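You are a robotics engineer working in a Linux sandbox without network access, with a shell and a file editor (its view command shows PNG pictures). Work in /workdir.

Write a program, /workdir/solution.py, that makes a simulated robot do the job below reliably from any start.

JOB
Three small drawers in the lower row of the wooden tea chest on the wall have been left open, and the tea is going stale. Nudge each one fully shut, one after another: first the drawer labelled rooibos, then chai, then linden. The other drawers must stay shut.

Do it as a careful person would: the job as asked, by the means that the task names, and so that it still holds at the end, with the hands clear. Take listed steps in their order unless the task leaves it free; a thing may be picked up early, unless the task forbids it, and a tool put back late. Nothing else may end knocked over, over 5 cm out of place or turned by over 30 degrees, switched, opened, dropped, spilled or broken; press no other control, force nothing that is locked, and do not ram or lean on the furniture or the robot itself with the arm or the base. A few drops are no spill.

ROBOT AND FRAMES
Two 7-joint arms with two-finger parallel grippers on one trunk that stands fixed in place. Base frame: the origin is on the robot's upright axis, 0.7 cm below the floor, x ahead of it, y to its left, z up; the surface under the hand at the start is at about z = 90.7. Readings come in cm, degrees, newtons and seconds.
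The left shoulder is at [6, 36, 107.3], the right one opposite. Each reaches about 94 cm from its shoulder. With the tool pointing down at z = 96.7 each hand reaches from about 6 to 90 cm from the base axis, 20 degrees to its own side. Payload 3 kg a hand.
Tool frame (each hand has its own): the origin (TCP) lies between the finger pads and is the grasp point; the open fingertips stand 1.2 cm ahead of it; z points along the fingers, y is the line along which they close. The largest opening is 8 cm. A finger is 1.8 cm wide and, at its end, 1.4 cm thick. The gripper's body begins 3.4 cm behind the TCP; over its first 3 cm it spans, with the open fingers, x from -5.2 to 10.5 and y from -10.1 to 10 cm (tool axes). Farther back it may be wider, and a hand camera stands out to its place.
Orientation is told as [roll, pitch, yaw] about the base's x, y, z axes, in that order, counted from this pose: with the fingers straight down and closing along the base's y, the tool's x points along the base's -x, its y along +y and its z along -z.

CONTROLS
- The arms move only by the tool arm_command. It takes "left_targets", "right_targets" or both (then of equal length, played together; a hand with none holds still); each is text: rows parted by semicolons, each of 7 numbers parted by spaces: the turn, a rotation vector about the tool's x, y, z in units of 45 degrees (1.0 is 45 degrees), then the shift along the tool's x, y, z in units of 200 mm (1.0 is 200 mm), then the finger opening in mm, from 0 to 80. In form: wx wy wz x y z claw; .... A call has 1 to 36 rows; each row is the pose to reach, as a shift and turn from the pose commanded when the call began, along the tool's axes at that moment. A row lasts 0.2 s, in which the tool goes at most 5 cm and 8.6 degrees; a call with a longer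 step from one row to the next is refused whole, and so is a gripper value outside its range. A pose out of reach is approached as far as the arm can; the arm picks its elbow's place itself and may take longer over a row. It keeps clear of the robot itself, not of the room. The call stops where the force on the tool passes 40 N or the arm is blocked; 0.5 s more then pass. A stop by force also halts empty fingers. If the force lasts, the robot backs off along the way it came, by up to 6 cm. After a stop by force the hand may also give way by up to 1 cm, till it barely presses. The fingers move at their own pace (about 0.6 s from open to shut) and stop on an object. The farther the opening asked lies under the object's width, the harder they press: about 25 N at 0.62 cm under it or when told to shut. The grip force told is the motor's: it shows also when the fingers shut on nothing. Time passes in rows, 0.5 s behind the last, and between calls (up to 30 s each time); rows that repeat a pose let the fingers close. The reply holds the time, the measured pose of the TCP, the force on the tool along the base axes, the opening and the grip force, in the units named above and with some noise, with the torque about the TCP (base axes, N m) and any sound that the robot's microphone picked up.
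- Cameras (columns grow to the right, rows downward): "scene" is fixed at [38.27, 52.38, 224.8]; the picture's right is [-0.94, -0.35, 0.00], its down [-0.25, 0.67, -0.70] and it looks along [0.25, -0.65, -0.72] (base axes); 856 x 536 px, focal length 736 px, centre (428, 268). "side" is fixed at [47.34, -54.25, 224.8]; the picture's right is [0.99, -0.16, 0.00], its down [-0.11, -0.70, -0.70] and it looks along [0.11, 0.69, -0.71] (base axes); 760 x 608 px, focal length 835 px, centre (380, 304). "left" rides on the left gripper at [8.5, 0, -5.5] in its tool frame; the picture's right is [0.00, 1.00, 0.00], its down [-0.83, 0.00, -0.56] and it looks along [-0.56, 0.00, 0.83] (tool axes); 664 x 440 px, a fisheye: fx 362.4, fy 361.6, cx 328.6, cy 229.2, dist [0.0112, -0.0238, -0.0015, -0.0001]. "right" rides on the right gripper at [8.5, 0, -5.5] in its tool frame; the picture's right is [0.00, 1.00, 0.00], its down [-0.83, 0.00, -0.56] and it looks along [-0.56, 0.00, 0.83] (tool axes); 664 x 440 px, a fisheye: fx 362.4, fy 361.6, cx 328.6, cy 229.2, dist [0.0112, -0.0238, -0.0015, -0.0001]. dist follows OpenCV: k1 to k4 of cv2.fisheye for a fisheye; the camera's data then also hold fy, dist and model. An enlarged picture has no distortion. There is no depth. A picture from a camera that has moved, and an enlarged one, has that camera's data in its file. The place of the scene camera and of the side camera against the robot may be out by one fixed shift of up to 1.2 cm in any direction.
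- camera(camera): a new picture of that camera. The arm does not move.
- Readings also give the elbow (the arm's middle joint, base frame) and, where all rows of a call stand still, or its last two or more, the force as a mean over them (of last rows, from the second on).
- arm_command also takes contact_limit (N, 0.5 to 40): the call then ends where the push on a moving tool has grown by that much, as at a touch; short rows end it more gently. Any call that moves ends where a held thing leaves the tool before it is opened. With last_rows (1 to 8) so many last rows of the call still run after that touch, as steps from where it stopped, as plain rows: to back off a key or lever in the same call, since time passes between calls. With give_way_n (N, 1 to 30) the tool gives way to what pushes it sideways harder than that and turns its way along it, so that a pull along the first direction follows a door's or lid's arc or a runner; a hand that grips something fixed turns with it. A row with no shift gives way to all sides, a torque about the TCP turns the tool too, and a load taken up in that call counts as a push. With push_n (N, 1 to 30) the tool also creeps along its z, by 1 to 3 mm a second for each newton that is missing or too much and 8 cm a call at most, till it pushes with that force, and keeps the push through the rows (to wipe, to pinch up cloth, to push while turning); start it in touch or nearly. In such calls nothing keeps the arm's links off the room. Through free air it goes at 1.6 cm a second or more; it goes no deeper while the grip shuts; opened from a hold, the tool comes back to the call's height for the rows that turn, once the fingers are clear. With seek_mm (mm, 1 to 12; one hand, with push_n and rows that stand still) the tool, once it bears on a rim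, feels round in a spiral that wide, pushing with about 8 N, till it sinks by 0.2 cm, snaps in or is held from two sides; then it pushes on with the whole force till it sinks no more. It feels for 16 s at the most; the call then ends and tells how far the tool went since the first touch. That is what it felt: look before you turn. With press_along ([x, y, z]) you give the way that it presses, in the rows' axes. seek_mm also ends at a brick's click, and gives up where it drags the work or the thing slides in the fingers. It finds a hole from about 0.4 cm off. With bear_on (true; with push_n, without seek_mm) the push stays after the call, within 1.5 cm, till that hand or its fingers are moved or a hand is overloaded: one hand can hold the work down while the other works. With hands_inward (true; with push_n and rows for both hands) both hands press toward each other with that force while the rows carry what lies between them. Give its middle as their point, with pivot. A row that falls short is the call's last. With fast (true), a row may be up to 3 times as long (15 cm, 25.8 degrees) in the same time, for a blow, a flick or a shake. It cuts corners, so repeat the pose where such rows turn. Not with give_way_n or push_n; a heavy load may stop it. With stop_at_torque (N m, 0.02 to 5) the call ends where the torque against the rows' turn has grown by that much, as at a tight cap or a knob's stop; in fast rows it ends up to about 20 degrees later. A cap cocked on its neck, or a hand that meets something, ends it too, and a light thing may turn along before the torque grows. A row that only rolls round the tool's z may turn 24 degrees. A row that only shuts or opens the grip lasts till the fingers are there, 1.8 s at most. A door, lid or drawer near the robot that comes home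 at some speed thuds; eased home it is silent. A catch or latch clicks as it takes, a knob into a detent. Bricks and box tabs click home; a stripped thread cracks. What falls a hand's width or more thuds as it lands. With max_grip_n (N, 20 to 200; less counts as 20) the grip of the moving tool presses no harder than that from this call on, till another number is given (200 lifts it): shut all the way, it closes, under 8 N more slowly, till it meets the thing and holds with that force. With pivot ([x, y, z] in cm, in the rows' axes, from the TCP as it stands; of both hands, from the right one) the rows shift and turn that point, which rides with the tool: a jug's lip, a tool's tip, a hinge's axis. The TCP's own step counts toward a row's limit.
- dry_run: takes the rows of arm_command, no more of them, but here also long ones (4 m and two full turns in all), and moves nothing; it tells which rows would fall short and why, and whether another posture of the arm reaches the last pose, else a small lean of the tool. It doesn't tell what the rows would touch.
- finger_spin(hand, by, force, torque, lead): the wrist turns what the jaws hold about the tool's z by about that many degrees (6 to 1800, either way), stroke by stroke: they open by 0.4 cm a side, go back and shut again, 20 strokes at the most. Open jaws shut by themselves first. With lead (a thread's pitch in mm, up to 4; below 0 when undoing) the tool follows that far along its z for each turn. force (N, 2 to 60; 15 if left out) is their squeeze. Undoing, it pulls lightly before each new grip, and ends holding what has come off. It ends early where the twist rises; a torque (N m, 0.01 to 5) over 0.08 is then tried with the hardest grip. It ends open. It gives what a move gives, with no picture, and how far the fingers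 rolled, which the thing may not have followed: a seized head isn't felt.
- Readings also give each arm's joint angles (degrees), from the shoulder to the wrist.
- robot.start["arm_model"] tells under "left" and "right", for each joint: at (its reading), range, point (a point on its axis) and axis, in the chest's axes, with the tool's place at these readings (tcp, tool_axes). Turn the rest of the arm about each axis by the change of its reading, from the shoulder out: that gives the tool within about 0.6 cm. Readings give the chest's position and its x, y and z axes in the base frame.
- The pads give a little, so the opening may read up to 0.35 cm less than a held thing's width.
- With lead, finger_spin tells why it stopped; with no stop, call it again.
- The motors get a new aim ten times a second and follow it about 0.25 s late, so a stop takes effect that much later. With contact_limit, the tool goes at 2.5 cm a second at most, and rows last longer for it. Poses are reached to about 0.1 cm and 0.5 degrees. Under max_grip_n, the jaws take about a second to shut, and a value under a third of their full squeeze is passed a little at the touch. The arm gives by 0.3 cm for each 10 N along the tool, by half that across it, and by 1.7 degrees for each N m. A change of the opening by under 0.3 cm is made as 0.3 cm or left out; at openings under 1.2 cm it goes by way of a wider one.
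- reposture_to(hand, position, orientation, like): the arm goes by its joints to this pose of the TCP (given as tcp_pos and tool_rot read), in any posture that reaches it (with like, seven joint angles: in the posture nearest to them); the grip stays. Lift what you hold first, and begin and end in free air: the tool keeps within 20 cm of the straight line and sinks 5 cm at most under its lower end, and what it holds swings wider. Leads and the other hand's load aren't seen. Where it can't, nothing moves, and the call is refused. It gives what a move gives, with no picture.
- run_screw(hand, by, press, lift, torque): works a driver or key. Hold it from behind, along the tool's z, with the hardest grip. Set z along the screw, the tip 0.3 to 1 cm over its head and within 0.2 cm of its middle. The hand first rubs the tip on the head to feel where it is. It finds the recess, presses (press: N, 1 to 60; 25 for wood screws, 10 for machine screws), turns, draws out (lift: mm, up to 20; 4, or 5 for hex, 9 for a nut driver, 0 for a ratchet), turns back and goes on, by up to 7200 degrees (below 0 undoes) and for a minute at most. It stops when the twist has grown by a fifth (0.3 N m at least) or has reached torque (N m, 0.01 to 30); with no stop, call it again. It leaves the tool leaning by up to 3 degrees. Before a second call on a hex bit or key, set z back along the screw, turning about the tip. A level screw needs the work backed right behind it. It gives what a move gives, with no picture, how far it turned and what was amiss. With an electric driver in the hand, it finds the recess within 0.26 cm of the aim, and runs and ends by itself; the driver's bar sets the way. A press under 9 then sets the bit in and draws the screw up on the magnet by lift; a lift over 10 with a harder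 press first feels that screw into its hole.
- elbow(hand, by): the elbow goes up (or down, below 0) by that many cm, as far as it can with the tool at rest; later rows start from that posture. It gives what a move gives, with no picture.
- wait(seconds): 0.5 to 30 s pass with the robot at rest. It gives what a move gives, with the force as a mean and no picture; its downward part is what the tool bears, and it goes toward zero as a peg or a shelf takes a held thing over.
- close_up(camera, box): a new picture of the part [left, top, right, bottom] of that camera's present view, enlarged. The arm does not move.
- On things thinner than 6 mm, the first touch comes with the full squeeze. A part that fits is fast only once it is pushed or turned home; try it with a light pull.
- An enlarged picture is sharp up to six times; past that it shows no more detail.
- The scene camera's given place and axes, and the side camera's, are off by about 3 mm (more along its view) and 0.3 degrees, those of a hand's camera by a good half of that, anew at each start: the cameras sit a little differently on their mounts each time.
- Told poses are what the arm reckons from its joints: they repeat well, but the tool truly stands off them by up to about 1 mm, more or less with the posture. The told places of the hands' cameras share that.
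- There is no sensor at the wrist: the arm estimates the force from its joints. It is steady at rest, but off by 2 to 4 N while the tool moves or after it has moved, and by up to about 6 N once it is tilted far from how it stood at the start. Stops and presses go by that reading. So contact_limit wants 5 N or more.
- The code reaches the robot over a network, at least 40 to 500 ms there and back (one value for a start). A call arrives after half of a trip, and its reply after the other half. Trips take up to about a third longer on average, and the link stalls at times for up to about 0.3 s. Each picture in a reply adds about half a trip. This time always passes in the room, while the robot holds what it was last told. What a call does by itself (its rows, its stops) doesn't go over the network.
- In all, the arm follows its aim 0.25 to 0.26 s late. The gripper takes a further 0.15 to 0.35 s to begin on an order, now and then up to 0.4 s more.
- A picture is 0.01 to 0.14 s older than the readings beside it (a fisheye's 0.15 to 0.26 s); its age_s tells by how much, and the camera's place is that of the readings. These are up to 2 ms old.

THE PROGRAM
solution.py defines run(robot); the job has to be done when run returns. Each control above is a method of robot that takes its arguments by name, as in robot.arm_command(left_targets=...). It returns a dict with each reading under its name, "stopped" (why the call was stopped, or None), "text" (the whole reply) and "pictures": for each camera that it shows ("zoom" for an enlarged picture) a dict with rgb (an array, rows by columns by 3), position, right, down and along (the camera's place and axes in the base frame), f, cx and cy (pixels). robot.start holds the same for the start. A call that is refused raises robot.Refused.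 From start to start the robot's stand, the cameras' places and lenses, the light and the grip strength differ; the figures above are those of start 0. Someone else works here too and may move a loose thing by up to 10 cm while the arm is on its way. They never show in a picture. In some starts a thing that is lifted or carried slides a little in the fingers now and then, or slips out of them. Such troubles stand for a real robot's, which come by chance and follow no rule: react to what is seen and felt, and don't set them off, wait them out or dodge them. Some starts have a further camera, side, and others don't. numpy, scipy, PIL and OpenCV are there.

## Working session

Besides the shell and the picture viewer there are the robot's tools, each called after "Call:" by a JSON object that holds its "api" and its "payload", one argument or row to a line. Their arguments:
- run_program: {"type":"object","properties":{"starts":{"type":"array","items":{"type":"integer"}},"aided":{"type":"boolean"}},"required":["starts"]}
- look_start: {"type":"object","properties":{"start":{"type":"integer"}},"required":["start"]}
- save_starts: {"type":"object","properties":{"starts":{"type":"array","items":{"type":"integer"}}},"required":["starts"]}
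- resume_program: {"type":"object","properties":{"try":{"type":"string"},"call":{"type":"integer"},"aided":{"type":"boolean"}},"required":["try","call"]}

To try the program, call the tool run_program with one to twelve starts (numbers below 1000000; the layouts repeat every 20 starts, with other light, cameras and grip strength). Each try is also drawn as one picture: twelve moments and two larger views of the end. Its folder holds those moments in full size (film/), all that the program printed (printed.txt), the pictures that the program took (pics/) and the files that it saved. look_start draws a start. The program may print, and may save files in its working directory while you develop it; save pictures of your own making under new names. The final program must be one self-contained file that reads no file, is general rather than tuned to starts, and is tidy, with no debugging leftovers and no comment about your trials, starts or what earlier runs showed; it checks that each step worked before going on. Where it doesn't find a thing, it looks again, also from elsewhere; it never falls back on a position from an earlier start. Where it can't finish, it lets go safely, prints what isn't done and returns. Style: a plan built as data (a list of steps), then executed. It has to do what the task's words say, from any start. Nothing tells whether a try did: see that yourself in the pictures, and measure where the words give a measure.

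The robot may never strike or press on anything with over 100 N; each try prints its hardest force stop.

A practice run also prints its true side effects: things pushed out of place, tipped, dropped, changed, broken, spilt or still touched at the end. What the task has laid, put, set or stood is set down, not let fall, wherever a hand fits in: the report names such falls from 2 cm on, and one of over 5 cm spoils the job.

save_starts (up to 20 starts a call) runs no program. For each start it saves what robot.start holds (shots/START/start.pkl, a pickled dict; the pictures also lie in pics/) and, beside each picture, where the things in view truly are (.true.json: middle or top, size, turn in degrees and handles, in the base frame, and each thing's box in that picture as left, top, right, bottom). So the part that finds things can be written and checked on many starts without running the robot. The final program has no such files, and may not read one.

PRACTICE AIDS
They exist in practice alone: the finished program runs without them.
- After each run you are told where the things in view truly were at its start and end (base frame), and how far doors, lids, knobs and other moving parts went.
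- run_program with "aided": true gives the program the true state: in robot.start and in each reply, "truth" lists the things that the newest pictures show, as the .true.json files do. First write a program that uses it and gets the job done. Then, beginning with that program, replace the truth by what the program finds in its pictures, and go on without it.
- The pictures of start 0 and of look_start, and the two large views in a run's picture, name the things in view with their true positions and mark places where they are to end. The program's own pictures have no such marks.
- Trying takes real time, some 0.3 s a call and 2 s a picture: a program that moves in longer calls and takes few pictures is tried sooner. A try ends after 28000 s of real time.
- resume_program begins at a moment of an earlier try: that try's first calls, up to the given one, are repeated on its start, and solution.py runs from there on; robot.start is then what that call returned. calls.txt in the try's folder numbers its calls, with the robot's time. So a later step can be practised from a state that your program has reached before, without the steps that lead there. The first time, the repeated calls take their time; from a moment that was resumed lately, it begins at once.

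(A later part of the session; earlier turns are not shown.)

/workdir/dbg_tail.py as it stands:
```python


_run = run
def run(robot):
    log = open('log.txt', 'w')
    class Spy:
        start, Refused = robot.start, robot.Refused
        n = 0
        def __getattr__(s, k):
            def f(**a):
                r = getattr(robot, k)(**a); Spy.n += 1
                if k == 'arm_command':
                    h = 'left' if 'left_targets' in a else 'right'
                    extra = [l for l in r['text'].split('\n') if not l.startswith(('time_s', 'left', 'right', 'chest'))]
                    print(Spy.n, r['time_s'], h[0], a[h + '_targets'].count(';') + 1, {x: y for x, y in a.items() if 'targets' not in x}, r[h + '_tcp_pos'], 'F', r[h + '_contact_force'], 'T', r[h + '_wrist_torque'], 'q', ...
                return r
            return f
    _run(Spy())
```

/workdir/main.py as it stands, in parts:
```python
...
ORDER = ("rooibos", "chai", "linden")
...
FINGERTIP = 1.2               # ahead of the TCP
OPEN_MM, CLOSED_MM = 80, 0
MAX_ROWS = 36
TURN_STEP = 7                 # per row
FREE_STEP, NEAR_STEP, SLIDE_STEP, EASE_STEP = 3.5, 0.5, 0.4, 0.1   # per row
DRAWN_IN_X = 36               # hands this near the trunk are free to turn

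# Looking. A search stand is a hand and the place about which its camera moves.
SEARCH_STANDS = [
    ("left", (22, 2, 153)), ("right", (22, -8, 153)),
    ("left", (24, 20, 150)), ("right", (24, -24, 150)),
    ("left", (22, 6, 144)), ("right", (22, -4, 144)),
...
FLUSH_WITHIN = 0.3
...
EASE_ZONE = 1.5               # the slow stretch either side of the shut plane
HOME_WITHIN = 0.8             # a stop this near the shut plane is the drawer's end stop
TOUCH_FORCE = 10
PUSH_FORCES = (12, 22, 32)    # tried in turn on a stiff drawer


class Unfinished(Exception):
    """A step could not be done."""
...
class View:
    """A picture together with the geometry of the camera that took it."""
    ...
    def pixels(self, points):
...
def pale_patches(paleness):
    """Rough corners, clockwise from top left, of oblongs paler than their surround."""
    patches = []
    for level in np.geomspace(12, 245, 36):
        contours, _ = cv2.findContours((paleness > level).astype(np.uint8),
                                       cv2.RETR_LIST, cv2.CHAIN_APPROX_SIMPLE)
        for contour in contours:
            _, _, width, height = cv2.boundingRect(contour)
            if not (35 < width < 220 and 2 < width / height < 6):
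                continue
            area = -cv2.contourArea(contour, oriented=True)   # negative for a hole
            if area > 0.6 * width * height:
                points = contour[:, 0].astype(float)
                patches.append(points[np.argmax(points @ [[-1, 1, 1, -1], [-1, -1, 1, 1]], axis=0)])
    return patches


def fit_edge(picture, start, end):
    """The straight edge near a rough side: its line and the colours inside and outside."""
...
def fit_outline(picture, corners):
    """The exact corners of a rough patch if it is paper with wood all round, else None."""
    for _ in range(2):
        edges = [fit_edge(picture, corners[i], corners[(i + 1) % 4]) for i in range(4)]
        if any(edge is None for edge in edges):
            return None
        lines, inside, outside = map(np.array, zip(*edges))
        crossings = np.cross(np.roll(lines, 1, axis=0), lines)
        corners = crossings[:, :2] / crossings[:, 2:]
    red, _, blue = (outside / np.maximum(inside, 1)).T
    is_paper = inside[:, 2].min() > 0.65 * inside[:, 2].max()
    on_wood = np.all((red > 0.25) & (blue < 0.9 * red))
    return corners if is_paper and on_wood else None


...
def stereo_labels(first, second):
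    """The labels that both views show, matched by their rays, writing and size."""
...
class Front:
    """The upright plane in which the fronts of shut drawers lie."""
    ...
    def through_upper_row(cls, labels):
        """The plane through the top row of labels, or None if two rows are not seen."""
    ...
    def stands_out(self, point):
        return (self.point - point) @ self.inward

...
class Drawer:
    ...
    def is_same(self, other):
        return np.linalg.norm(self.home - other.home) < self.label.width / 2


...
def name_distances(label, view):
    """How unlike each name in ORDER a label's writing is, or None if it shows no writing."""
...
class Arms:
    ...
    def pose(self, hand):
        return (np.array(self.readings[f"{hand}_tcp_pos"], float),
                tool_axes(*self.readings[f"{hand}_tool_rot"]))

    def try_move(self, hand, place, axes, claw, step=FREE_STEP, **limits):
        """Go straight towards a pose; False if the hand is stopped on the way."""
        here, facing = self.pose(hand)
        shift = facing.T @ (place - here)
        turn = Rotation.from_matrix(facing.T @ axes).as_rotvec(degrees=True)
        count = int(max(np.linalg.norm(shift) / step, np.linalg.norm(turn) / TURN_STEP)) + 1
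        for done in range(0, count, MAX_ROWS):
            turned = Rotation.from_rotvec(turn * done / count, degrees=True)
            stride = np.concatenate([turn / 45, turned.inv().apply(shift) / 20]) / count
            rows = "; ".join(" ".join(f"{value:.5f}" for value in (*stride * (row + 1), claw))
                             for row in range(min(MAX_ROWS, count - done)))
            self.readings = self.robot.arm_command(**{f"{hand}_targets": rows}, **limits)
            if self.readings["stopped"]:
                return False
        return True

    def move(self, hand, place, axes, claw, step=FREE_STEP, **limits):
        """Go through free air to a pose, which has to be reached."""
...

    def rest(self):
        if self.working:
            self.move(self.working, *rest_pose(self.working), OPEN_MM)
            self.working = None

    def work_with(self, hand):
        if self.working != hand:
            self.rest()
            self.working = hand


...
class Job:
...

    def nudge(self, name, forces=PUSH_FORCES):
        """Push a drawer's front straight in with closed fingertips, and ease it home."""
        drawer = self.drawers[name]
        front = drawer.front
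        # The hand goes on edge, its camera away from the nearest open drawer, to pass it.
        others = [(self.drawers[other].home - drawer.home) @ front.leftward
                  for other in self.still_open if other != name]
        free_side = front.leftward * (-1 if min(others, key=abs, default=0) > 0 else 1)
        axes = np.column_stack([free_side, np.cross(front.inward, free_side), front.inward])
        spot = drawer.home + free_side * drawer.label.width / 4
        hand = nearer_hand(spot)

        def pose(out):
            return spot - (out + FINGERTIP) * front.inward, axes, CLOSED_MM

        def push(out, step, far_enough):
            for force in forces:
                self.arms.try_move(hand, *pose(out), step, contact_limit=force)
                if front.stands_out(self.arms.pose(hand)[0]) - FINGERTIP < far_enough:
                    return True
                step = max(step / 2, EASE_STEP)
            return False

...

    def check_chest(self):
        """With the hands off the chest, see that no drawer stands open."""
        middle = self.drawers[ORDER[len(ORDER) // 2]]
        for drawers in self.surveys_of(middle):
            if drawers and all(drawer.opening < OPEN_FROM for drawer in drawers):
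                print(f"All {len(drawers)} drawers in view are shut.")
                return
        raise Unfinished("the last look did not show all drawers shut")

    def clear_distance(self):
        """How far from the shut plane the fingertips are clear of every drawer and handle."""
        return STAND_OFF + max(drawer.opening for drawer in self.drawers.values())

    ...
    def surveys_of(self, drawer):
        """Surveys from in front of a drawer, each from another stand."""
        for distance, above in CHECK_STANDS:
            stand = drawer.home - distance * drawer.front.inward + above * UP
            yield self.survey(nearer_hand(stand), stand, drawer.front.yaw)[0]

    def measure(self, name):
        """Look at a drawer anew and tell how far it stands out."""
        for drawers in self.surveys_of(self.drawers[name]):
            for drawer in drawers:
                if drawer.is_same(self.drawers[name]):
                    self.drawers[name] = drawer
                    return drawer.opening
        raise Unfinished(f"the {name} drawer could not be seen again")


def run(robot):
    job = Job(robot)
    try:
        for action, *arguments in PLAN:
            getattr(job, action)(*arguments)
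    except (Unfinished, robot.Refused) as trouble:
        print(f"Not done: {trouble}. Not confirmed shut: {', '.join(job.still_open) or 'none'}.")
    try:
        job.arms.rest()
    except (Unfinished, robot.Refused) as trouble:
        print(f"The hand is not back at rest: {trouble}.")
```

View /workdir/pics/b.png

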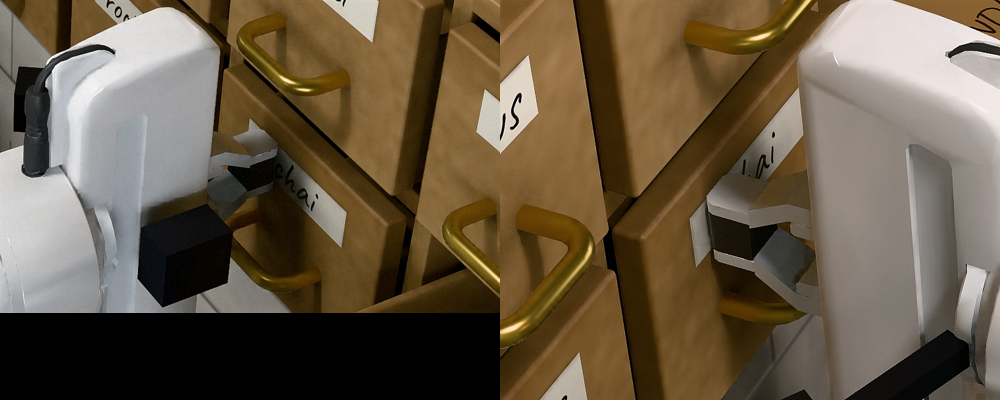

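```bash
cd /workdir; python3 - <<'E'
s=open('main.py').read()
def rep(a,b):
    global s
    assert s.count(a)==1,a
    s=s.replace(a,b)
rep('''PUSH_FORCES = (12, 22, 32)    # tried in turn on a stiff drawer
''','''SLIDE_FORCES = (14, 23, 32)   # tried in turn on a stiff drawer
SEAT_FORCES = (8, 16, 26)     # on top of the sliding force, tried in turn till it lies flush
''')
rep('''            area = -cv2.contourArea(contour, oriented=True)   # negative for a hole
            if area > 0.6 * width * height:
                points = contour[:, 0].astype(float)
                patches.append(points[np.argmax(points @ [[-1, 1, 1, -1], [-1, -1, 1, 1]], axis=0)])
''','''            points = contour[:, 0]
            corners = points[np.argmax(points @ [[-1, 1, 1, -1], [-1, -1, 1, 1]], axis=0)]
            area = -cv2.contourArea(contour, oriented=True)   # negative for a hole
            if min(area, cv2.contourArea(corners)) > 0.6 * width * height:
                patches.append(corners.astype(float))
''')
rep('''        corners = crossings[:, :2] / crossings[:, 2:]
''','''        rough, corners = corners, crossings[:, :2] / crossings[:, 2:]
        if not np.allclose(corners, rough, atol=12):
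            return None
''')
rep('''    def rest(self):
''','''    def inch_forward(self, hand):
        """Aim the closed fingers two short rows farther on; False if the hand is stopped."""
        rows = [(0, 0, 0, 0, 0, row * EASE_STEP / 20, CLOSED_MM) for row in (1, 2)]
        return self.play(hand, rows)

    def rest(self):
''')
rep('''            rows = "; ".join(" ".join(f"{value:.5f}" for value in (*stride * (row + 1), claw))
                             for row in range(min(MAX_ROWS, count - done)))
            self.readings = self.robot.arm_command(**{f"{hand}_targets": rows}, **limits)
            if self.readings["stopped"]:
                return False
''','''            rows = [(*stride * (row + 1), claw) for row in range(min(MAX_ROWS, count - done))]
            if not self.play(hand, rows, **limits):
                return False
''')
rep('''    def try_move(''','''    def push(self, hand):
        """The force against the fingertips; only its changes are exact."""
        return -self.pose(hand)[1][:, 2] @ self.readings[f"{hand}_contact_force"]

    def play(self, hand, rows, **limits):
        text = "; ".join(" ".join(f"{value:.5f}" for value in row) for row in rows)
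        self.readings = self.robot.arm_command(**{f"{hand}_targets": text}, **limits)
        return not self.readings["stopped"]

    def try_move(''')
rep('def nudge(self, name, forces=PUSH_FORCES):','def nudge(self, name, seat_force=SEAT_FORCES[0]):')
a=s.index('        def push(out, step, far_enough):'); b=s.index('    def check_chest')
s=s[:a]+'''        def to_go():
            return front.stands_out(arms.pose(hand)[0]) - FINGERTIP

        def slide_in():
            for attempt, force in enumerate(SLIDE_FORCES, 1):
                if arms.try_move(hand, *pose(EASE_ZONE), SLIDE_STEP / attempt, contact_limit=force):
                    return
            raise Unfinished(f"the {name} drawer is stuck {to_go():.1f} cm from shut")

        def ease_home(unloaded):
            sliding = arms.push(hand)
            for _ in range(int(2 * EASE_ZONE / EASE_STEP)):
                if not arms.inch_forward(hand) or to_go() < -EASE_ZONE:
                    return
                seated = to_go() < HOME_WITHIN and arms.push(hand) - sliding > seat_force
                if seated or arms.push(hand) - unloaded > SLIDE_FORCES[-1]:
                    return

        arms.work_with(hand)
        arms.move(hand, *pose(self.clear_distance()))
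        try:
            arms.move(hand, *pose(drawer.opening + EASE_ZONE), NEAR_STEP, contact_limit=TOUCH_FORCE)
            unloaded = arms.push(hand)
            slide_in()
            ease_home(unloaded)
        finally:
            arms.move(hand, *pose(self.clear_distance()), LEAVE_STEP)

    def confirm_shut(self, name):
        """See that a drawer lies flush; while it does not, nudge it again more firmly."""
        firmer = list(SEAT_FORCES[1:])
        while (opening := self.measure(name)) > FLUSH_WITHIN:
            if not firmer:
                raise Unfinished(f"the {name} drawer still stands out by {opening:.1f} cm")
            self.nudge(name, firmer.pop(0))
        self.still_open.remove(name)
        print(f"{name}: shut, its front {opening:+.2f} cm from the plane of the others")

'''+s[b:]
rep('''        drawer = self.drawers[name]
        front = drawer.front
''','''        arms, drawer = self.arms, self.drawers[name]
        front = drawer.front
''')
rep('''TURN_STEP = 7                 # per row
FREE_STEP, NEAR_STEP, SLIDE_STEP, EASE_STEP = 3.5, 0.5, 0.4, 0.1   # per row
DRAWN_IN_X = 36               # hands this near the trunk are free to turn
''','''DRAWN_IN_X = 36               # hands this near the trunk are free to turn

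# Pace, per row of a move.
TURN_STEP = 7
FREE_STEP, LEAVE_STEP, NEAR_STEP, SLIDE_STEP, EASE_STEP = 3.5, 1.0, 0.5, 0.4, 0.1
''')
a=s.index('    def measure(self'); b=s.index('\n\ndef run(')
s=s[:a]+'''    def measure(self, name):
        """How far a drawer now stands out; unless it looks flush, the median of several looks."""
        sightings = []
        for drawers in self.surveys_of(self.drawers[name]):
            sightings += [drawer for drawer in drawers if drawer.is_same(self.drawers[name])]
            sightings.sort(key=lambda drawer: drawer.opening)
            if sightings and sightings[-1].opening <= FLUSH_WITHIN:
                break
        if not sightings:
            raise Unfinished(f"the {name} drawer could not be seen again")
        self.drawers[name] = sightings[len(sightings) // 2]
        return self.drawers[name].opening
'''+s[b:]
open('main.py','w').write(s)
E
cat main.py dbg_tail.py > solution.py
cat > t3.py <<'E'
from main import *
import glob,json,sys,warnings
warnings.simplefilter('error')
from PIL import Image
np.set_printoptions(precision=2,suppress=True,linewidth=200)
rng=np.random.default_rng(0); stress=int(sys.argv[1])
def load(f,P):
    p=json.load(open(f[:-3]+'json')); a=np.array(Image.open(f).convert('RGB'),np.float32)
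    if P:
        g,c,b,n=P; a=np.clip(cv2.GaussianBlur(a,(0,0),b)*g*c+rng.normal(0,n,a.shape),0,255).round()
    p['rgb']=a; return View(p)
res=[];cnt=[];bad=0;marg=[]
for r in sys.argv[2:]:
    P=(np.exp(rng.uniform(-.9,.45)),rng.uniform(.85,1.15,3),rng.uniform(.3,1.0),rng.uniform(1,5)) if stress else None
    fs=[f for f in sorted(glob.glob(r+'/pics/*.png')) if '/000_' not in f]; hs=[f for f in fs if 'zoom' not in f]
    line=[]
    for a,b in zip(hs[::2],hs[1::2]):
        L=stereo_labels(load(a,P),load(b,P)); F=Front.through_upper_row(L)
        if not F: line.append(f'{len(L)}:NOFRONT'); continue
        o=np.array([F.stands_out(l.centre) for l in L]); line.append(f'{len(L)}/{(o>1.5).sum()}')
        c=(load(a,None).place+load(b,None).place)/2
        res+=[x for x,l in zip(o,L) if x<1.5 and l.centre[2]<F.point[2]-5 and abs((l.centre-c)@F.leftward)<7]
        k=fs.index(b)+1
        for l,x in zip(L,o):
            if x>1.5:
                for z in itertools.takewhile(lambda f:'zoom' in f,fs[k:]):
                    v=load(z,P)
                    if np.linalg.norm(v.pixels(l.centre)-332)<60:
                        d=name_distances(l,v); line.append(ORDER[d.argmin()][0]+f'{l.centre[1]:.0f}'); marg.append(np.sort(d)[1]/d.min())
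    print(r[5:],*line, P and f'g{P[0]:.2f} b{P[2]:.1f} n{P[3]:.1f}' or '')
print(len(res),'flush resid sd',np.std(res),'range',min(res),max(res),'min margin',min(marg))
E
python3 t3.py 0 runs/004*; python3 t3.py 1 runs/004* runs/004*
```

```text
004_start1 10/3 r8 c-7 l-22 9/1 7/1 6/0 8/0 
004_start14 10/3 r14 c-1 l-16 8/1 9/1 8/0 9/0 
004_start16 11/3 l-25 l5 c-9 9/1 9/1 8/0 10/0 
004_start17 10/3 l-20 r9 c-5 7/0 9/1 8/0 10/0 
004_start4 10/3 r21 c6 l-9 9/1 9/1 8/0 10/0 
004_start9 8/3 c5 r20 l-10 9/1 9/1 6/0 10/0 
24 flush resid sd 0.06549250708555565 range -0.24455899152424826 0.08277922348930318 min margin 1.0448131706069697
004_start1 10/3 r8 c-7 l-22 9/1 7/1 6/0 8/0 g0.96 b0.9 n4.7
004_start14 10/3 r14 r-1 l-16 8/1 9/1 8/0 9/0 g1.01 b0.6 n2.2
004_start16 10/3 l5 l-25 c-9 8/1 6:NOFRONT 8/0 10/0 g0.57 b0.8 n4.9
004_start17 10/3 l-20 c-5 r9 7/0 9/1 8/0 9/0 g0.52 b0.6 n4.3
004_start4 8/3 r21 c6 l-9 8/1 9/1 7/0 9/0 g0.64 b0.7 n4.0
004_start9 8/3 c5 r20 l-10 9/1 9/1 6/0 10/0 g0.45 b0.7 n1.1
004_start1 10/3 r8 c-7 l-22 9/1 7/1 6/0 8/0 g0.78 b0.3 n3.7
004_start14 10/3 l-16 l14 c-1 8/1 9/1 7/0 9/0 g0.44 b0.6 n3.9
004_start16 11/3 l-25 r5 c-9 9/1 9/1 8/0 10/0 g0.56 b0.7 n1.2
004_start17 10/3 l-20 c-5 r9 7/0 9/1 8/0 10/0 g0.84 b0.9 n1.4
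004_start4 10/3 r21 c6 l-9 9/1 9/1 8/0 10/0 g0.81 b0.5 n3.9
004_start9 8/3 c5 r20 l-10 9/1 9/1 6/0 10/0 g0.67 b0.5 n1.3
47 flush resid sd 0.06500447802999389 range -0.24638780148826608 0.084349242518434 min margin 1.009463733607972Exception ignored in: <_io.FileIO name='runs/004_start1/pics/009_left.json' mode='rb' closefd=True>
Traceback (most recent call last):
  File "/workdir/t3.py", line 8, in load
    p=json.load(open(f[:-3]+'json')); a=np.array(Image.open(f).convert('RGB'),np.float32)
ResourceWarning: unclosed file <_io.TextIOWrapper name='runs/004_start1/pics/009_left.json' mode='r' encoding='UTF-8'>
Exception ignored in: <_io.FileIO name='runs/004_start1/pics/012_left.json' mode='rb' closefd=True>
Traceback (most recent call last):
  File "/workdir/t3.py", line 8, in load
    p=json.load(open(f[:-3]+'json')); a=np.array(Image.open(f).convert('RGB'),np.float32)
ResourceWarning: unclosed file <_io.TextIOWrapper name='runs/004_start1/pics/012_left.json' mode='r' encoding='UTF-8'>
Exception ignored in: <_io.FileIO name='runs/004_start1/pics/009_left.json' mode='rb' closefd=True>
Traceback (most recent call last):
  File "/workdir/t3.py", line 8, in load
    p=json.load(open(f[:-3]+'json')); a=np.array(Image.open(f).convert('RGB'),np.float32)
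ResourceWarning: unclosed file <_io.TextIOWrapper name='runs/004_start1/pics/009_left.json' mode='r' encoding='UTF-8'>
Exception ignored in: <_io.FileIO name='runs/004_start1/pics/012_left.json' mode='rb' closefd=True>
Traceback (most recent call last):
  File "/workdir/t3.py", line 8, in load
    p=json.load(open(f[:-3]+'json')); a=np.array(Image.open(f).convert('RGB'),np.float32)
ResourceWarning: unclosed file <_io.TextIOWrapper name='runs/004_start1/pics/012_left.json' mode='r' encoding='UTF-8'>
Exception ignored in: <_io.FileIO name='runs/004_start1/pics/013_zoom.json' mode='rb' closefd=True>
Traceback (most recent call last):
  File "/workdir/t3.py", line 8, in load
    p=json.load(open(f[:-3]+'json')); a=np.array(Image.open(f).convert('RGB'),np.float32)
ResourceWarning: unclosed file <_io.TextIOWrapper name='runs/004_start1/pics/013_zoom.json' mode='r' encoding='UTF-8'>
Exception ignored in: <_io.FileIO name='runs/004_start1/pics/015_zoom.json' mode='rb' closefd=True>
Traceback (most recent call last):
  File "/workdir/t3.py", line 8, in load
    p=json.load(open(f[:-3]+'json')); a=np.array(Image.open(f).convert('RGB'),np.float32)
ResourceWarning: unclosed file <_io.TextIOWrapper name='runs/004_start1/pics/015_zoom.json' mode='r' encoding='UTF-8'>
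Exception ignored in: <_io.FileIO name='runs/004_start1/pics/016_zoom.json' mode='rb' closefd=True>
Traceback (most recent call last):
  File "/workdir/t3.py", line 8, in load
    p=json.load(open(f[:-3]+'json')); a=np.array(Image.open(f).convert('RGB'),np.float32)
ResourceWarning: unclosed file <_io.TextIOWrapper name='runs/004_start1/pics/016_zoom.json' mode='r' encoding='UTF-8'>
Exception ignored in: <_io.FileIO name='runs/004_start1/pics/013_zoom.json' mode='rb' closefd=True>
Traceback (most recent call last):
  File "/workdir/t3.py", line 8, in load
    p=json.load(open(f[:-3]+'json')); a=np.array(Image.open(f).convert('RGB'),np.float32)
ResourceWarning: unclosed file <_io.TextIOWrapper name='runs/004_start1/pics/013_zoom.json' mode='r' encoding='UTF-8'>
Exception ignored in: <_io.FileIO name='runs/004_start1/pics/015_zoom.json' mode='rb' closefd=True>
Traceback (most recent call last):
  File "/workdir/t3.py", line 8, in load
    p=json.load(open(f[:-3]+'json')); a=np.array(Image.open(f).convert('RGB'),np.float32)
ResourceWarning: unclosed file <_io.TextIOWrapper name='runs/004_start1/pics/015_zoom.json' mode='r' encoding='UTF-8'>
Exception ignored in: <_io.FileIO name='runs/004_start1/pics/016_zoom.json' mode='rb' closefd=True>
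Traceback (most recent call last):
  File "/workdir/t3.py", line 8, in load
    p=json.load(open(f[:-3]+'json')); a=np.array(Image.open(f).convert('RGB'),np.float32)
ResourceWarning: unclosed file <_io.TextIOWrapper name='runs/004_start1/pics/016_zoom.json' mode='r' encoding='UTF-8'>
Exception ignored in: <_io.FileIO name='runs/004_start1/pics/013_zoom.json' mode='rb' closefd=True>
Traceback (most recent call last):
  File "/workdir/t3.py", line 8, in load
    p=json.load(open(f[:-3]+'json')); a=np.array(Image.open(f).convert('RGB'),np.float32)
ResourceWarning: unclosed file <_io.TextIOWrapper name='runs/004_start1/pics/013_zoom.json' mode='r' encoding='UTF-8'>
Exception ignored in: <_io.FileIO name='runs/004_start1/pics/015_zoom.json' mode='rb' closefd=True>
Traceback (most recent call last):
  File "/workdir/t3.py", line 8, in load
    p=json.load(open(f[:-3]+'json')); a=np.array(Image.open(f).convert('RGB'),np.float32)
ResourceWarning: unclosed file <_io.TextIOWrapper name='runs/004_start1/pics/015_zoom.json' mode='r' encoding='UTF-8'>
Exception ignored in: <_io.FileIO name='runs/004_start1/pics/016_zoom.json' mode='rb' closefd=True>
Traceback (most recent call last):
  File "/workdir/t3.py", line 8, in load
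    p=json.load(open(f[:-3]+'json')); a=np.array(Image.open(f).convert('RGB'),np.float32)
ResourceWarning: unclosed file <_io.TextIOWrapper name='runs/004_start1/pics/016_zoom.json' mode='r' encoding='UTF-8'>
Exception ignored in: <_io.FileIO name='runs/004_start1/pics/027_left.json' mode='rb' closefd=True>
Traceback (most recent call last):
  File "/workdir/t3.py", line 8, in load
    p=json.load(open(f[:-3]+'json')); a=np.array(Image.open(f).convert('RGB'),np.float32)
ResourceWarning: unclosed file <_io.TextIOWrapper name='runs/004_start1/pics/027_left.json' mode='r' encoding='UTF-8'>
Exception ignored in: <_io.FileIO name='runs/004_start1/pics/031_left.json' mode='rb' closefd=True>
Traceback (most recent call last):
  File "/workdir/t3.py", line 8, in load
    p=json.load(open(f[:-3]+'json')); a=np.array(Image.open(f).convert('RGB'),np.float32)
ResourceWarning: unclosed file <_io.TextIOWrapper name='runs/004_start1/pics/031_left.json' mode='r' encoding='UTF-8'>
Exception ignored in: <_io.FileIO name='runs/004_start1/pics/027_left.json' mode='rb' closefd=True>
Traceback (most recent call last):
  File "/workdir/t3.py", line 8, in load
    p=json.load(open(f[:-3]+'json')); a=np.array(Image.open(f).convert('RGB'),np.float32)
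ResourceWarning: unclosed file <_io.TextIOWrapper name='runs/004_start1/pics/027_left.json' mode='r' encoding='UTF-8'>
Exception ignored in: <_io.FileIO name='runs/004_start1/pics/031_left.json' mode='rb' closefd=True>
Traceback (most recent call last):
  File "/workdir/t3.py", line 8, in load
    p=json.load(open(f[:-3]+'json')); a=np.array(Image.open(f).convert('RGB'),np.float32)
ResourceWarning: unclosed file <_io.TextIOWrapper name='runs/004_start1/pics/031_left.json' mode='r' encoding='UTF-8'>
Exception ignored in: <_io.FileIO name='runs/004_start1/pics/043_right.json' mode='rb' closefd=True>
Traceback (most recent call last):
  File "/workdir/t3.py", line 8, in load
    p=json.load(open(f[:-3]+'json')); a=np.array(Image.open(f).convert('RGB'),np.float32)
ResourceWarning: unclosed file <_io.TextIOWrapper name='runs/004_start1/pics/043_right.json' mode='r' encoding='UTF-8'>
Exception ignored in: <_io.FileIO name='runs/004_start1/pics/047_right.json' mode='rb' closefd=True>
Traceback (most recent call last):
  File "/workdir/t3.py", line 8, in load
    p=json.load(open(f[:-3]+'json')); a=np.array(Image.open(f).convert('RGB'),np.float32)
ResourceWarning: unclosed file <_io.TextIOWrapper name='runs/004_start1/pics/047_right.json' mode='r' encoding='UTF-8'>
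Exception ignored in: <_io.FileIO name='runs/004_start1/pics/043_right.json' mode='rb' closefd=True>
Traceback (most recent call last):
  File "/workdir/t3.py", line 8, in load
    p=json.load(open(f[:-3]+'json')); a=np.array(Image.open(f).convert('RGB'),np.float32)
ResourceWarning: unclosed file <_io.TextIOWrapper name='runs/004_start1/pics/043_right.json' mode='r' encoding='UTF-8'>
Exception ignored in: <_io.FileIO name='runs/004_start1/pics/047_right.json' mode='rb' closefd=True>
Traceback (most recent call last):
  File "/workdir/t3.py", line 8, in load
    p=json.load(open(f[:-3]+'json')); a=np.array(Image.open(f).convert('RGB'),np.float32)
ResourceWarning: unclosed file <_io.TextIOWrapper name='runs/004_start1/pics/047_right.json' mode='r' encoding='UTF-8'>
Exception ignored in: <_io.FileIO name='runs/004_start1/pics/058_right.json' mode='rb' closefd=True>
Traceback (most recent call last):
  File "/workdir/t3.py", line 8, in load
    p=json.load(open(f[:-3]+'json')); a=np.array(Image.open(f).convert('RGB'),np.float32)
ResourceWarning: unclosed file <_io.TextIOWrapper name='runs/004_start1/pics/058_right.json' mode='r' encoding='UTF-8'>
Exception ignored in: <_io.FileIO name='runs/004_start1/pics/062_right.json' mode='rb' closefd=True>
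Traceback (most recent call last):
  File "/workdir/t3.py", line 8, in load
    p=json.load(open(f[:-3]+'json')); a=np.array(Image.open(f).convert('RGB'),np.float32)
ResourceWarning: unclosed file <_io.TextIOWrapper name='runs/004_start1/pics/062_right.json' mode='r' encoding='UTF-8'>
Exception ignored in: <_io.FileIO name='runs/004_start1/pics/058_right.json' mode='rb' closefd=True>
Traceback (most recent call last):
  File "/workdir/t3.py", line 8, in load
    p=json.load(open(f[:-3]+'json')); a=np.array(Image.open(f).convert('RGB'),np.float32)
ResourceWarning: unclosed file <_io.TextIOWrapper name='runs/004_start1/pics/058_right.json' mode='r' encoding='UTF-8'>
Exception ignored in: <_io.FileIO name='runs/004_start1/pics/062_right.json' mode='rb' closefd=True>
Traceback (most recent call last):
  File "/workdir/t3.py", line 8, in load
    p=json.load(open(f[:-3]+'json')); a=np.array(Image.open(f).convert('RGB'),np.float32)
ResourceWarning: unclosed file <_io.TextIOWrapper name='runs/004_start1/pics/062_right.json' mode='r' encoding='UTF-8'>
Exception ignored in: <_io.FileIO name='runs/004_start1/pics/065_right.json' mode='rb' closefd=True>
Traceback (most recent call last):
  File "/workdir/t3.py", line 8, in load
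    p=json.load(open(f[:-3]+'json')); a=np.array(Image.open(f).convert('RGB'),np.float32)
ResourceWarning: unclosed file <_io.TextIOWrapper name='runs/004_start1/pics/065_right.json' mode='r' encoding='UTF-8'>
Exception ignored in: <_io.FileIO name='runs/004_start1/pics/069_right.json' mode='rb' closefd=True>
Traceback (most recent call last):
  File "/workdir/t3.py", line 8, in load
    p=json.load(open(f[:-3]+'json')); a=np.array(Image.open(f).convert('RGB'),np.float32)
ResourceWarning: unclosed file <_io.TextIOWrapper name='runs/004_start1/pics/069_right.json' mode='r' encoding='UTF-8'>
Exception ignored in: <_io.FileIO name='runs/004_start1/pics/065_right.json' mode='rb' closefd=True>
Traceback (most recent call last):
  File "/workdir/t3.py", line 8, in load
    p=json.load(open(f[:-3]+'json')); a=np.array(Image.open(f).convert('RGB'),np.float32)
ResourceWarning: unclosed file <_io.TextIOWrapper name='runs/004_start1/pics/065_right.json' mode='r' encoding='UTF-8'>
Exception ignored in: <_io.FileIO name='runs/004_start1/pics/069_right.json' mode='rb' closefd=True>
Traceback (most recent call last):
  File "/workdir/t3.py", line 8, in load
    p=json.load(open(f[:-3]+'json')); a=np.array(Image.open(f).convert('RGB'),np.float32)
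ResourceWarning: unclosed file <_io.TextIOWrapper name='runs/004_start1/pics/069_right.json' mode='r' encoding='UTF-8'>
Exception ignored in: <_io.FileIO name='runs/004_start14/pics/009_left.json' mode='rb' closefd=True>
Traceback (most recent call last):
  File "/workdir/t3.py", line 8, in load
    p=json.load(open(f[:-3]+'json')); a=np.array(Image.open(f).convert('RGB'),np.float32)
ResourceWarning: unclosed file <_io.TextIOWrapper name='runs/004_start14/pics/009_left.json' mode='r' encoding='UTF-8'>
Exception ignored in: <_io.FileIO name='runs/004_start14/pics/012_left.json' mode='rb' closefd=True>
Traceback (most recent call last):
  File "/workdir/t3.py", line 8, in load
    p=json.load(open(f[:-3]+'json')); a=np.array(Image.open(f).convert('RGB'),np.float32)
ResourceWarning: unclosed file <_io.TextIOWrapper name='runs/004_start14/pics/012_left.json' mode='r' encoding='UTF-8'>
Exception ignored in: <_io.FileIO name='runs/004_start14/pics/009_left.json' mode='rb' closefd=True>
Traceback (most recent call last):
  File "/workdir/t3.py", line 8, in load
    p=json.load(open(f[:-3]+'json')); a=np.array(Image.open(f).convert('RGB'),np.float32)
ResourceWarning: unclosed file <_io.TextIOWrapper name='runs/004_start14/pics/009_left.json' mode='r' encoding='UTF-8'>
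Exception ignored in: <_io.FileIO name='runs/004_start14/pics/012_left.json' mode='rb' closefd=True>
Traceback (most recent call last):
  File "/workdir/t3.py", line 8, in load
    p=json.load(open(f[:-3]+'json')); a=np.array(Image.open(f).convert('RGB'),np.float32)
ResourceWarning: unclosed file <_io.TextIOWrapper name='runs/004_start14/pics/012_left.json' mode='r' encoding='UTF-8'>
Exception ignored in: <_io.FileIO name='runs/004_start14/pics/013_zoom.json' mode='rb' closefd=True>
Traceback (most recent call last):
  File "/workdir/t3.py", line 8, in load
    p=json.load(open(f[:-3]+'json')); a=np.array(Image.open(f).convert('RGB'),np.float32)
ResourceWarning: unclosed file <_io.TextIOWrapper name='runs/004_start14/pics/013_zoom.json' mode='r' encoding='UTF-8'>
Exception ignored in: <_io.FileIO name='runs/004_start14/pics/014_zoom.json' mode='rb' closefd=True>
Traceback (most recent call last):
  File "/workdir/t3.py", line 8, in load
    p=json.load(open(f[:-3]+'json')); a=np.array(Image.open(f).convert('RGB'),np.float32)
ResourceWarning: unclosed file <_io.TextIOWrapper name='runs/004_start14/pics/014_zoom.json' mode='r' encoding='UTF-8'>
Exception ignored in: <_io.FileIO name='runs/004_start14/pics/015_zoom.json' mode='rb' closefd=True>
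Traceback (most recent call last):
  File "/workdir/t3.py", line 8, in load
    p=json.load(open(f[:-3]+'json')); a=np.array(Image.open(f).convert('RGB'),np.float32)
ResourceWarning: unclosed file <_io.TextIOWrapper name='runs/004_start14/pics/015_zoom.json' mode='r' encoding='UTF-8'>
Exception ignored in: <_io.FileIO name='runs/004_start14/pics/013_zoom.json' mode='rb' closefd=True>
Traceback (most recent call last):
  File "/workdir/t3.py", line 8, in load
    p=json.load(open(f[:-3]+'json')); a=np.array(Image.open(f).convert('RGB'),np.float32)
ResourceWarning: unclosed file <_io.TextIOWrapper name='runs/004_start14/pics/013_zoom.json' mode='r' encoding='UTF-8'>
Exception ignored in: <_io.FileIO name='runs/004_start14/pics/014_zoom.json' mode='rb' closefd=True>
< truncated lines 187-2415 >
...urceWarning: unclosed file <_io.TextIOWrapper name='runs/004_start4/pics/046_left.json' mode='r' encoding='UTF-8'>
Exception ignored in: <_io.FileIO name='runs/004_start4/pics/059_right.json' mode='rb' closefd=True>
Traceback (most recent call last):
  File "/workdir/t3.py", line 8, in load
    p=json.load(open(f[:-3]+'json')); a=np.array(Image.open(f).convert('RGB'),np.float32)
ResourceWarning: unclosed file <_io.TextIOWrapper name='runs/004_start4/pics/059_right.json' mode='r' encoding='UTF-8'>
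Exception ignored in: <_io.FileIO name='runs/004_start4/pics/063_right.json' mode='rb' closefd=True>
Traceback (most recent call last):
  File "/workdir/t3.py", line 8, in load
    p=json.load(open(f[:-3]+'json')); a=np.array(Image.open(f).convert('RGB'),np.float32)
ResourceWarning: unclosed file <_io.TextIOWrapper name='runs/004_start4/pics/063_right.json' mode='r' encoding='UTF-8'>
Exception ignored in: <_io.FileIO name='runs/004_start4/pics/059_right.json' mode='rb' closefd=True>
Traceback (most recent call last):
  File "/workdir/t3.py", line 8, in load
    p=json.load(open(f[:-3]+'json')); a=np.array(Image.open(f).convert('RGB'),np.float32)
ResourceWarning: unclosed file <_io.TextIOWrapper name='runs/004_start4/pics/059_right.json' mode='r' encoding='UTF-8'>
Exception ignored in: <_io.FileIO name='runs/004_start4/pics/063_right.json' mode='rb' closefd=True>
Traceback (most recent call last):
  File "/workdir/t3.py", line 8, in load
    p=json.load(open(f[:-3]+'json')); a=np.array(Image.open(f).convert('RGB'),np.float32)
ResourceWarning: unclosed file <_io.TextIOWrapper name='runs/004_start4/pics/063_right.json' mode='r' encoding='UTF-8'>
Exception ignored in: <_io.FileIO name='runs/004_start4/pics/068_left.json' mode='rb' closefd=True>
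Traceback (most recent call last):
  File "/workdir/t3.py", line 8, in load
    p=json.load(open(f[:-3]+'json')); a=np.array(Image.open(f).convert('RGB'),np.float32)
ResourceWarning: unclosed file <_io.TextIOWrapper name='runs/004_start4/pics/068_left.json' mode='r' encoding='UTF-8'>
Exception ignored in: <_io.FileIO name='runs/004_start4/pics/071_left.json' mode='rb' closefd=True>
Traceback (most recent call last):
  File "/workdir/t3.py", line 8, in load
    p=json.load(open(f[:-3]+'json')); a=np.array(Image.open(f).convert('RGB'),np.float32)
ResourceWarning: unclosed file <_io.TextIOWrapper name='runs/004_start4/pics/071_left.json' mode='r' encoding='UTF-8'>
Exception ignored in: <_io.FileIO name='runs/004_start4/pics/068_left.json' mode='rb' closefd=True>
Traceback (most recent call last):
  File "/workdir/t3.py", line 8, in load
    p=json.load(open(f[:-3]+'json')); a=np.array(Image.open(f).convert('RGB'),np.float32)
ResourceWarning: unclosed file <_io.TextIOWrapper name='runs/004_start4/pics/068_left.json' mode='r' encoding='UTF-8'>
Exception ignored in: <_io.FileIO name='runs/004_start4/pics/071_left.json' mode='rb' closefd=True>
Traceback (most recent call last):
  File "/workdir/t3.py", line 8, in load
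    p=json.load(open(f[:-3]+'json')); a=np.array(Image.open(f).convert('RGB'),np.float32)
ResourceWarning: unclosed file <_io.TextIOWrapper name='runs/004_start4/pics/071_left.json' mode='r' encoding='UTF-8'>
Exception ignored in: <_io.FileIO name='runs/004_start9/pics/009_left.json' mode='rb' closefd=True>
Traceback (most recent call last):
  File "/workdir/t3.py", line 8, in load
    p=json.load(open(f[:-3]+'json')); a=np.array(Image.open(f).convert('RGB'),np.float32)
ResourceWarning: unclosed file <_io.TextIOWrapper name='runs/004_start9/pics/009_left.json' mode='r' encoding='UTF-8'>
Exception ignored in: <_io.FileIO name='runs/004_start9/pics/012_left.json' mode='rb' closefd=True>
Traceback (most recent call last):
  File "/workdir/t3.py", line 8, in load
    p=json.load(open(f[:-3]+'json')); a=np.array(Image.open(f).convert('RGB'),np.float32)
ResourceWarning: unclosed file <_io.TextIOWrapper name='runs/004_start9/pics/012_left.json' mode='r' encoding='UTF-8'>
Exception ignored in: <_io.FileIO name='runs/004_start9/pics/009_left.json' mode='rb' closefd=True>
Traceback (most recent call last):
  File "/workdir/t3.py", line 8, in load
    p=json.load(open(f[:-3]+'json')); a=np.array(Image.open(f).convert('RGB'),np.float32)
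ResourceWarning: unclosed file <_io.TextIOWrapper name='runs/004_start9/pics/009_left.json' mode='r' encoding='UTF-8'>
Exception ignored in: <_io.FileIO name='runs/004_start9/pics/012_left.json' mode='rb' closefd=True>
Traceback (most recent call last):
  File "/workdir/t3.py", line 8, in load
    p=json.load(open(f[:-3]+'json')); a=np.array(Image.open(f).convert('RGB'),np.float32)
ResourceWarning: unclosed file <_io.TextIOWrapper name='runs/004_start9/pics/012_left.json' mode='r' encoding='UTF-8'>
Exception ignored in: <_io.FileIO name='runs/004_start9/pics/013_zoom.json' mode='rb' closefd=True>
Traceback (most recent call last):
  File "/workdir/t3.py", line 8, in load
    p=json.load(open(f[:-3]+'json')); a=np.array(Image.open(f).convert('RGB'),np.float32)
ResourceWarning: unclosed file <_io.TextIOWrapper name='runs/004_start9/pics/013_zoom.json' mode='r' encoding='UTF-8'>
Exception ignored in: <_io.FileIO name='runs/004_start9/pics/015_zoom.json' mode='rb' closefd=True>
Traceback (most recent call last):
  File "/workdir/t3.py", line 8, in load
    p=json.load(open(f[:-3]+'json')); a=np.array(Image.open(f).convert('RGB'),np.float32)
ResourceWarning: unclosed file <_io.TextIOWrapper name='runs/004_start9/pics/015_zoom.json' mode='r' encoding='UTF-8'>
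Exception ignored in: <_io.FileIO name='runs/004_start9/pics/016_zoom.json' mode='rb' closefd=True>
Traceback (most recent call last):
  File "/workdir/t3.py", line 8, in load
    p=json.load(open(f[:-3]+'json')); a=np.array(Image.open(f).convert('RGB'),np.float32)
ResourceWarning: unclosed file <_io.TextIOWrapper name='runs/004_start9/pics/016_zoom.json' mode='r' encoding='UTF-8'>
Exception ignored in: <_io.FileIO name='runs/004_start9/pics/013_zoom.json' mode='rb' closefd=True>
Traceback (most recent call last):
  File "/workdir/t3.py", line 8, in load
    p=json.load(open(f[:-3]+'json')); a=np.array(Image.open(f).convert('RGB'),np.float32)
ResourceWarning: unclosed file <_io.TextIOWrapper name='runs/004_start9/pics/013_zoom.json' mode='r' encoding='UTF-8'>
Exception ignored in: <_io.FileIO name='runs/004_start9/pics/015_zoom.json' mode='rb' closefd=True>
Traceback (most recent call last):
  File "/workdir/t3.py", line 8, in load
    p=json.load(open(f[:-3]+'json')); a=np.array(Image.open(f).convert('RGB'),np.float32)
ResourceWarning: unclosed file <_io.TextIOWrapper name='runs/004_start9/pics/015_zoom.json' mode='r' encoding='UTF-8'>
Exception ignored in: <_io.FileIO name='runs/004_start9/pics/016_zoom.json' mode='rb' closefd=True>
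Traceback (most recent call last):
  File "/workdir/t3.py", line 8, in load
    p=json.load(open(f[:-3]+'json')); a=np.array(Image.open(f).convert('RGB'),np.float32)
ResourceWarning: unclosed file <_io.TextIOWrapper name='runs/004_start9/pics/016_zoom.json' mode='r' encoding='UTF-8'>
Exception ignored in: <_io.FileIO name='runs/004_start9/pics/013_zoom.json' mode='rb' closefd=True>
Traceback (most recent call last):
  File "/workdir/t3.py", line 8, in load
    p=json.load(open(f[:-3]+'json')); a=np.array(Image.open(f).convert('RGB'),np.float32)
ResourceWarning: unclosed file <_io.TextIOWrapper name='runs/004_start9/pics/013_zoom.json' mode='r' encoding='UTF-8'>
Exception ignored in: <_io.FileIO name='runs/004_start9/pics/015_zoom.json' mode='rb' closefd=True>
Traceback (most recent call last):
  File "/workdir/t3.py", line 8, in load
    p=json.load(open(f[:-3]+'json')); a=np.array(Image.open(f).convert('RGB'),np.float32)
ResourceWarning: unclosed file <_io.TextIOWrapper name='runs/004_start9/pics/015_zoom.json' mode='r' encoding='UTF-8'>
Exception ignored in: <_io.FileIO name='runs/004_start9/pics/016_zoom.json' mode='rb' closefd=True>
Traceback (most recent call last):
  File "/workdir/t3.py", line 8, in load
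    p=json.load(open(f[:-3]+'json')); a=np.array(Image.open(f).convert('RGB'),np.float32)
ResourceWarning: unclosed file <_io.TextIOWrapper name='runs/004_start9/pics/016_zoom.json' mode='r' encoding='UTF-8'>
Exception ignored in: <_io.FileIO name='runs/004_start9/pics/028_left.json' mode='rb' closefd=True>
Traceback (most recent call last):
  File "/workdir/t3.py", line 8, in load
    p=json.load(open(f[:-3]+'json')); a=np.array(Image.open(f).convert('RGB'),np.float32)
ResourceWarning: unclosed file <_io.TextIOWrapper name='runs/004_start9/pics/028_left.json' mode='r' encoding='UTF-8'>
Exception ignored in: <_io.FileIO name='runs/004_start9/pics/031_left.json' mode='rb' closefd=True>
Traceback (most recent call last):
  File "/workdir/t3.py", line 8, in load
    p=json.load(open(f[:-3]+'json')); a=np.array(Image.open(f).convert('RGB'),np.float32)
ResourceWarning: unclosed file <_io.TextIOWrapper name='runs/004_start9/pics/031_left.json' mode='r' encoding='UTF-8'>
Exception ignored in: <_io.FileIO name='runs/004_start9/pics/028_left.json' mode='rb' closefd=True>
Traceback (most recent call last):
  File "/workdir/t3.py", line 8, in load
    p=json.load(open(f[:-3]+'json')); a=np.array(Image.open(f).convert('RGB'),np.float32)
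ResourceWarning: unclosed file <_io.TextIOWrapper name='runs/004_start9/pics/028_left.json' mode='r' encoding='UTF-8'>
Exception ignored in: <_io.FileIO name='runs/004_start9/pics/031_left.json' mode='rb' closefd=True>
Traceback (most recent call last):
  File "/workdir/t3.py", line 8, in load
    p=json.load(open(f[:-3]+'json')); a=np.array(Image.open(f).convert('RGB'),np.float32)
ResourceWarning: unclosed file <_io.TextIOWrapper name='runs/004_start9/pics/031_left.json' mode='r' encoding='UTF-8'>
Exception ignored in: <_io.FileIO name='runs/004_start9/pics/043_left.json' mode='rb' closefd=True>
Traceback (most recent call last):
  File "/workdir/t3.py", line 8, in load
    p=json.load(open(f[:-3]+'json')); a=np.array(Image.open(f).convert('RGB'),np.float32)
ResourceWarning: unclosed file <_io.TextIOWrapper name='runs/004_start9/pics/043_left.json' mode='r' encoding='UTF-8'>
Exception ignored in: <_io.FileIO name='runs/004_start9/pics/046_left.json' mode='rb' closefd=True>
Traceback (most recent call last):
  File "/workdir/t3.py", line 8, in load
    p=json.load(open(f[:-3]+'json')); a=np.array(Image.open(f).convert('RGB'),np.float32)
ResourceWarning: unclosed file <_io.TextIOWrapper name='runs/004_start9/pics/046_left.json' mode='r' encoding='UTF-8'>
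Exception ignored in: <_io.FileIO name='runs/004_start9/pics/043_left.json' mode='rb' closefd=True>
Traceback (most recent call last):
  File "/workdir/t3.py", line 8, in load
    p=json.load(open(f[:-3]+'json')); a=np.array(Image.open(f).convert('RGB'),np.float32)
ResourceWarning: unclosed file <_io.TextIOWrapper name='runs/004_start9/pics/043_left.json' mode='r' encoding='UTF-8'>
Exception ignored in: <_io.FileIO name='runs/004_start9/pics/046_left.json' mode='rb' closefd=True>
Traceback (most recent call last):
  File "/workdir/t3.py", line 8, in load
    p=json.load(open(f[:-3]+'json')); a=np.array(Image.open(f).convert('RGB'),np.float32)
ResourceWarning: unclosed file <_io.TextIOWrapper name='runs/004_start9/pics/046_left.json' mode='r' encoding='UTF-8'>
Exception ignored in: <_io.FileIO name='runs/004_start9/pics/060_right.json' mode='rb' closefd=True>
Traceback (most recent call last):
  File "/workdir/t3.py", line 8, in load
    p=json.load(open(f[:-3]+'json')); a=np.array(Image.open(f).convert('RGB'),np.float32)
ResourceWarning: unclosed file <_io.TextIOWrapper name='runs/004_start9/pics/060_right.json' mode='r' encoding='UTF-8'>
Exception ignored in: <_io.FileIO name='runs/004_start9/pics/063_right.json' mode='rb' closefd=True>
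Traceback (most recent call last):
  File "/workdir/t3.py", line 8, in load
    p=json.load(open(f[:-3]+'json')); a=np.array(Image.open(f).convert('RGB'),np.float32)
ResourceWarning: unclosed file <_io.TextIOWrapper name='runs/004_start9/pics/063_right.json' mode='r' encoding='UTF-8'>
Exception ignored in: <_io.FileIO name='runs/004_start9/pics/060_right.json' mode='rb' closefd=True>
Traceback (most recent call last):
  File "/workdir/t3.py", line 8, in load
    p=json.load(open(f[:-3]+'json')); a=np.array(Image.open(f).convert('RGB'),np.float32)
ResourceWarning: unclosed file <_io.TextIOWrapper name='runs/004_start9/pics/060_right.json' mode='r' encoding='UTF-8'>
Exception ignored in: <_io.FileIO name='runs/004_start9/pics/063_right.json' mode='rb' closefd=True>
Traceback (most recent call last):
  File "/workdir/t3.py", line 8, in load
    p=json.load(open(f[:-3]+'json')); a=np.array(Image.open(f).convert('RGB'),np.float32)
ResourceWarning: unclosed file <_io.TextIOWrapper name='runs/004_start9/pics/063_right.json' mode='r' encoding='UTF-8'>
Exception ignored in: <_io.FileIO name='runs/004_start9/pics/068_left.json' mode='rb' closefd=True>
Traceback (most recent call last):
  File "/workdir/t3.py", line 8, in load
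    p=json.load(open(f[:-3]+'json')); a=np.array(Image.open(f).convert('RGB'),np.float32)
ResourceWarning: unclosed file <_io.TextIOWrapper name='runs/004_start9/pics/068_left.json' mode='r' encoding='UTF-8'>
Exception ignored in: <_io.FileIO name='runs/004_start9/pics/072_left.json' mode='rb' closefd=True>
Traceback (most recent call last):
  File "/workdir/t3.py", line 8, in load
    p=json.load(open(f[:-3]+'json')); a=np.array(Image.open(f).convert('RGB'),np.float32)
ResourceWarning: unclosed file <_io.TextIOWrapper name='runs/004_start9/pics/072_left.json' mode='r' encoding='UTF-8'>
Exception ignored in: <_io.FileIO name='runs/004_start9/pics/068_left.json' mode='rb' closefd=True>
Traceback (most recent call last):
  File "/workdir/t3.py", line 8, in load
    p=json.load(open(f[:-3]+'json')); a=np.array(Image.open(f).convert('RGB'),np.float32)
ResourceWarning: unclosed file <_io.TextIOWrapper name='runs/004_start9/pics/068_left.json' mode='r' encoding='UTF-8'>
Exception ignored in: <_io.FileIO name='runs/004_start9/pics/072_left.json' mode='rb' closefd=True>
Traceback (most recent call last):
  File "/workdir/t3.py", line 8, in load
    p=json.load(open(f[:-3]+'json')); a=np.array(Image.open(f).convert('RGB'),np.float32)
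ResourceWarning: unclosed file <_io.TextIOWrapper name='runs/004_start9/pics/072_left.json' mode='r' encoding='UTF-8'>
```

```bash
cd /workdir; sed -i "s/warnings.simplefilter('error')/warnings.simplefilter('error',RuntimeWarning); faces=[]/; s/marg.append(np.sort(d)\[1\]\/d.min())/marg.append(np.sort(d)[1]\/d.min()); faces.append(cv2.putText(l.face(v,240,68).clip(0,255).astype(np.uint8),f'{line[-1]} {marg[-1]:.2f}',(2,12),0,.4,0))/" t3.py; cat >> t3.py <<'E'
faces=[faces[i] for i in np.argsort(marg)[:12]]; faces+=[faces[0]*0]*(12-len(faces))
cv2.imwrite('pics/b.png',np.vstack([np.hstack(faces[i:i+4]) for i in (0,4,8)]))
E
python3 t3.py 0 runs/004* 2>&1 | tail -1
```

```text
24 flush resid sd 0.06549250708555565 range -0.24455899152424826 0.08277922348930318 min margin 1.0448131706069697
```

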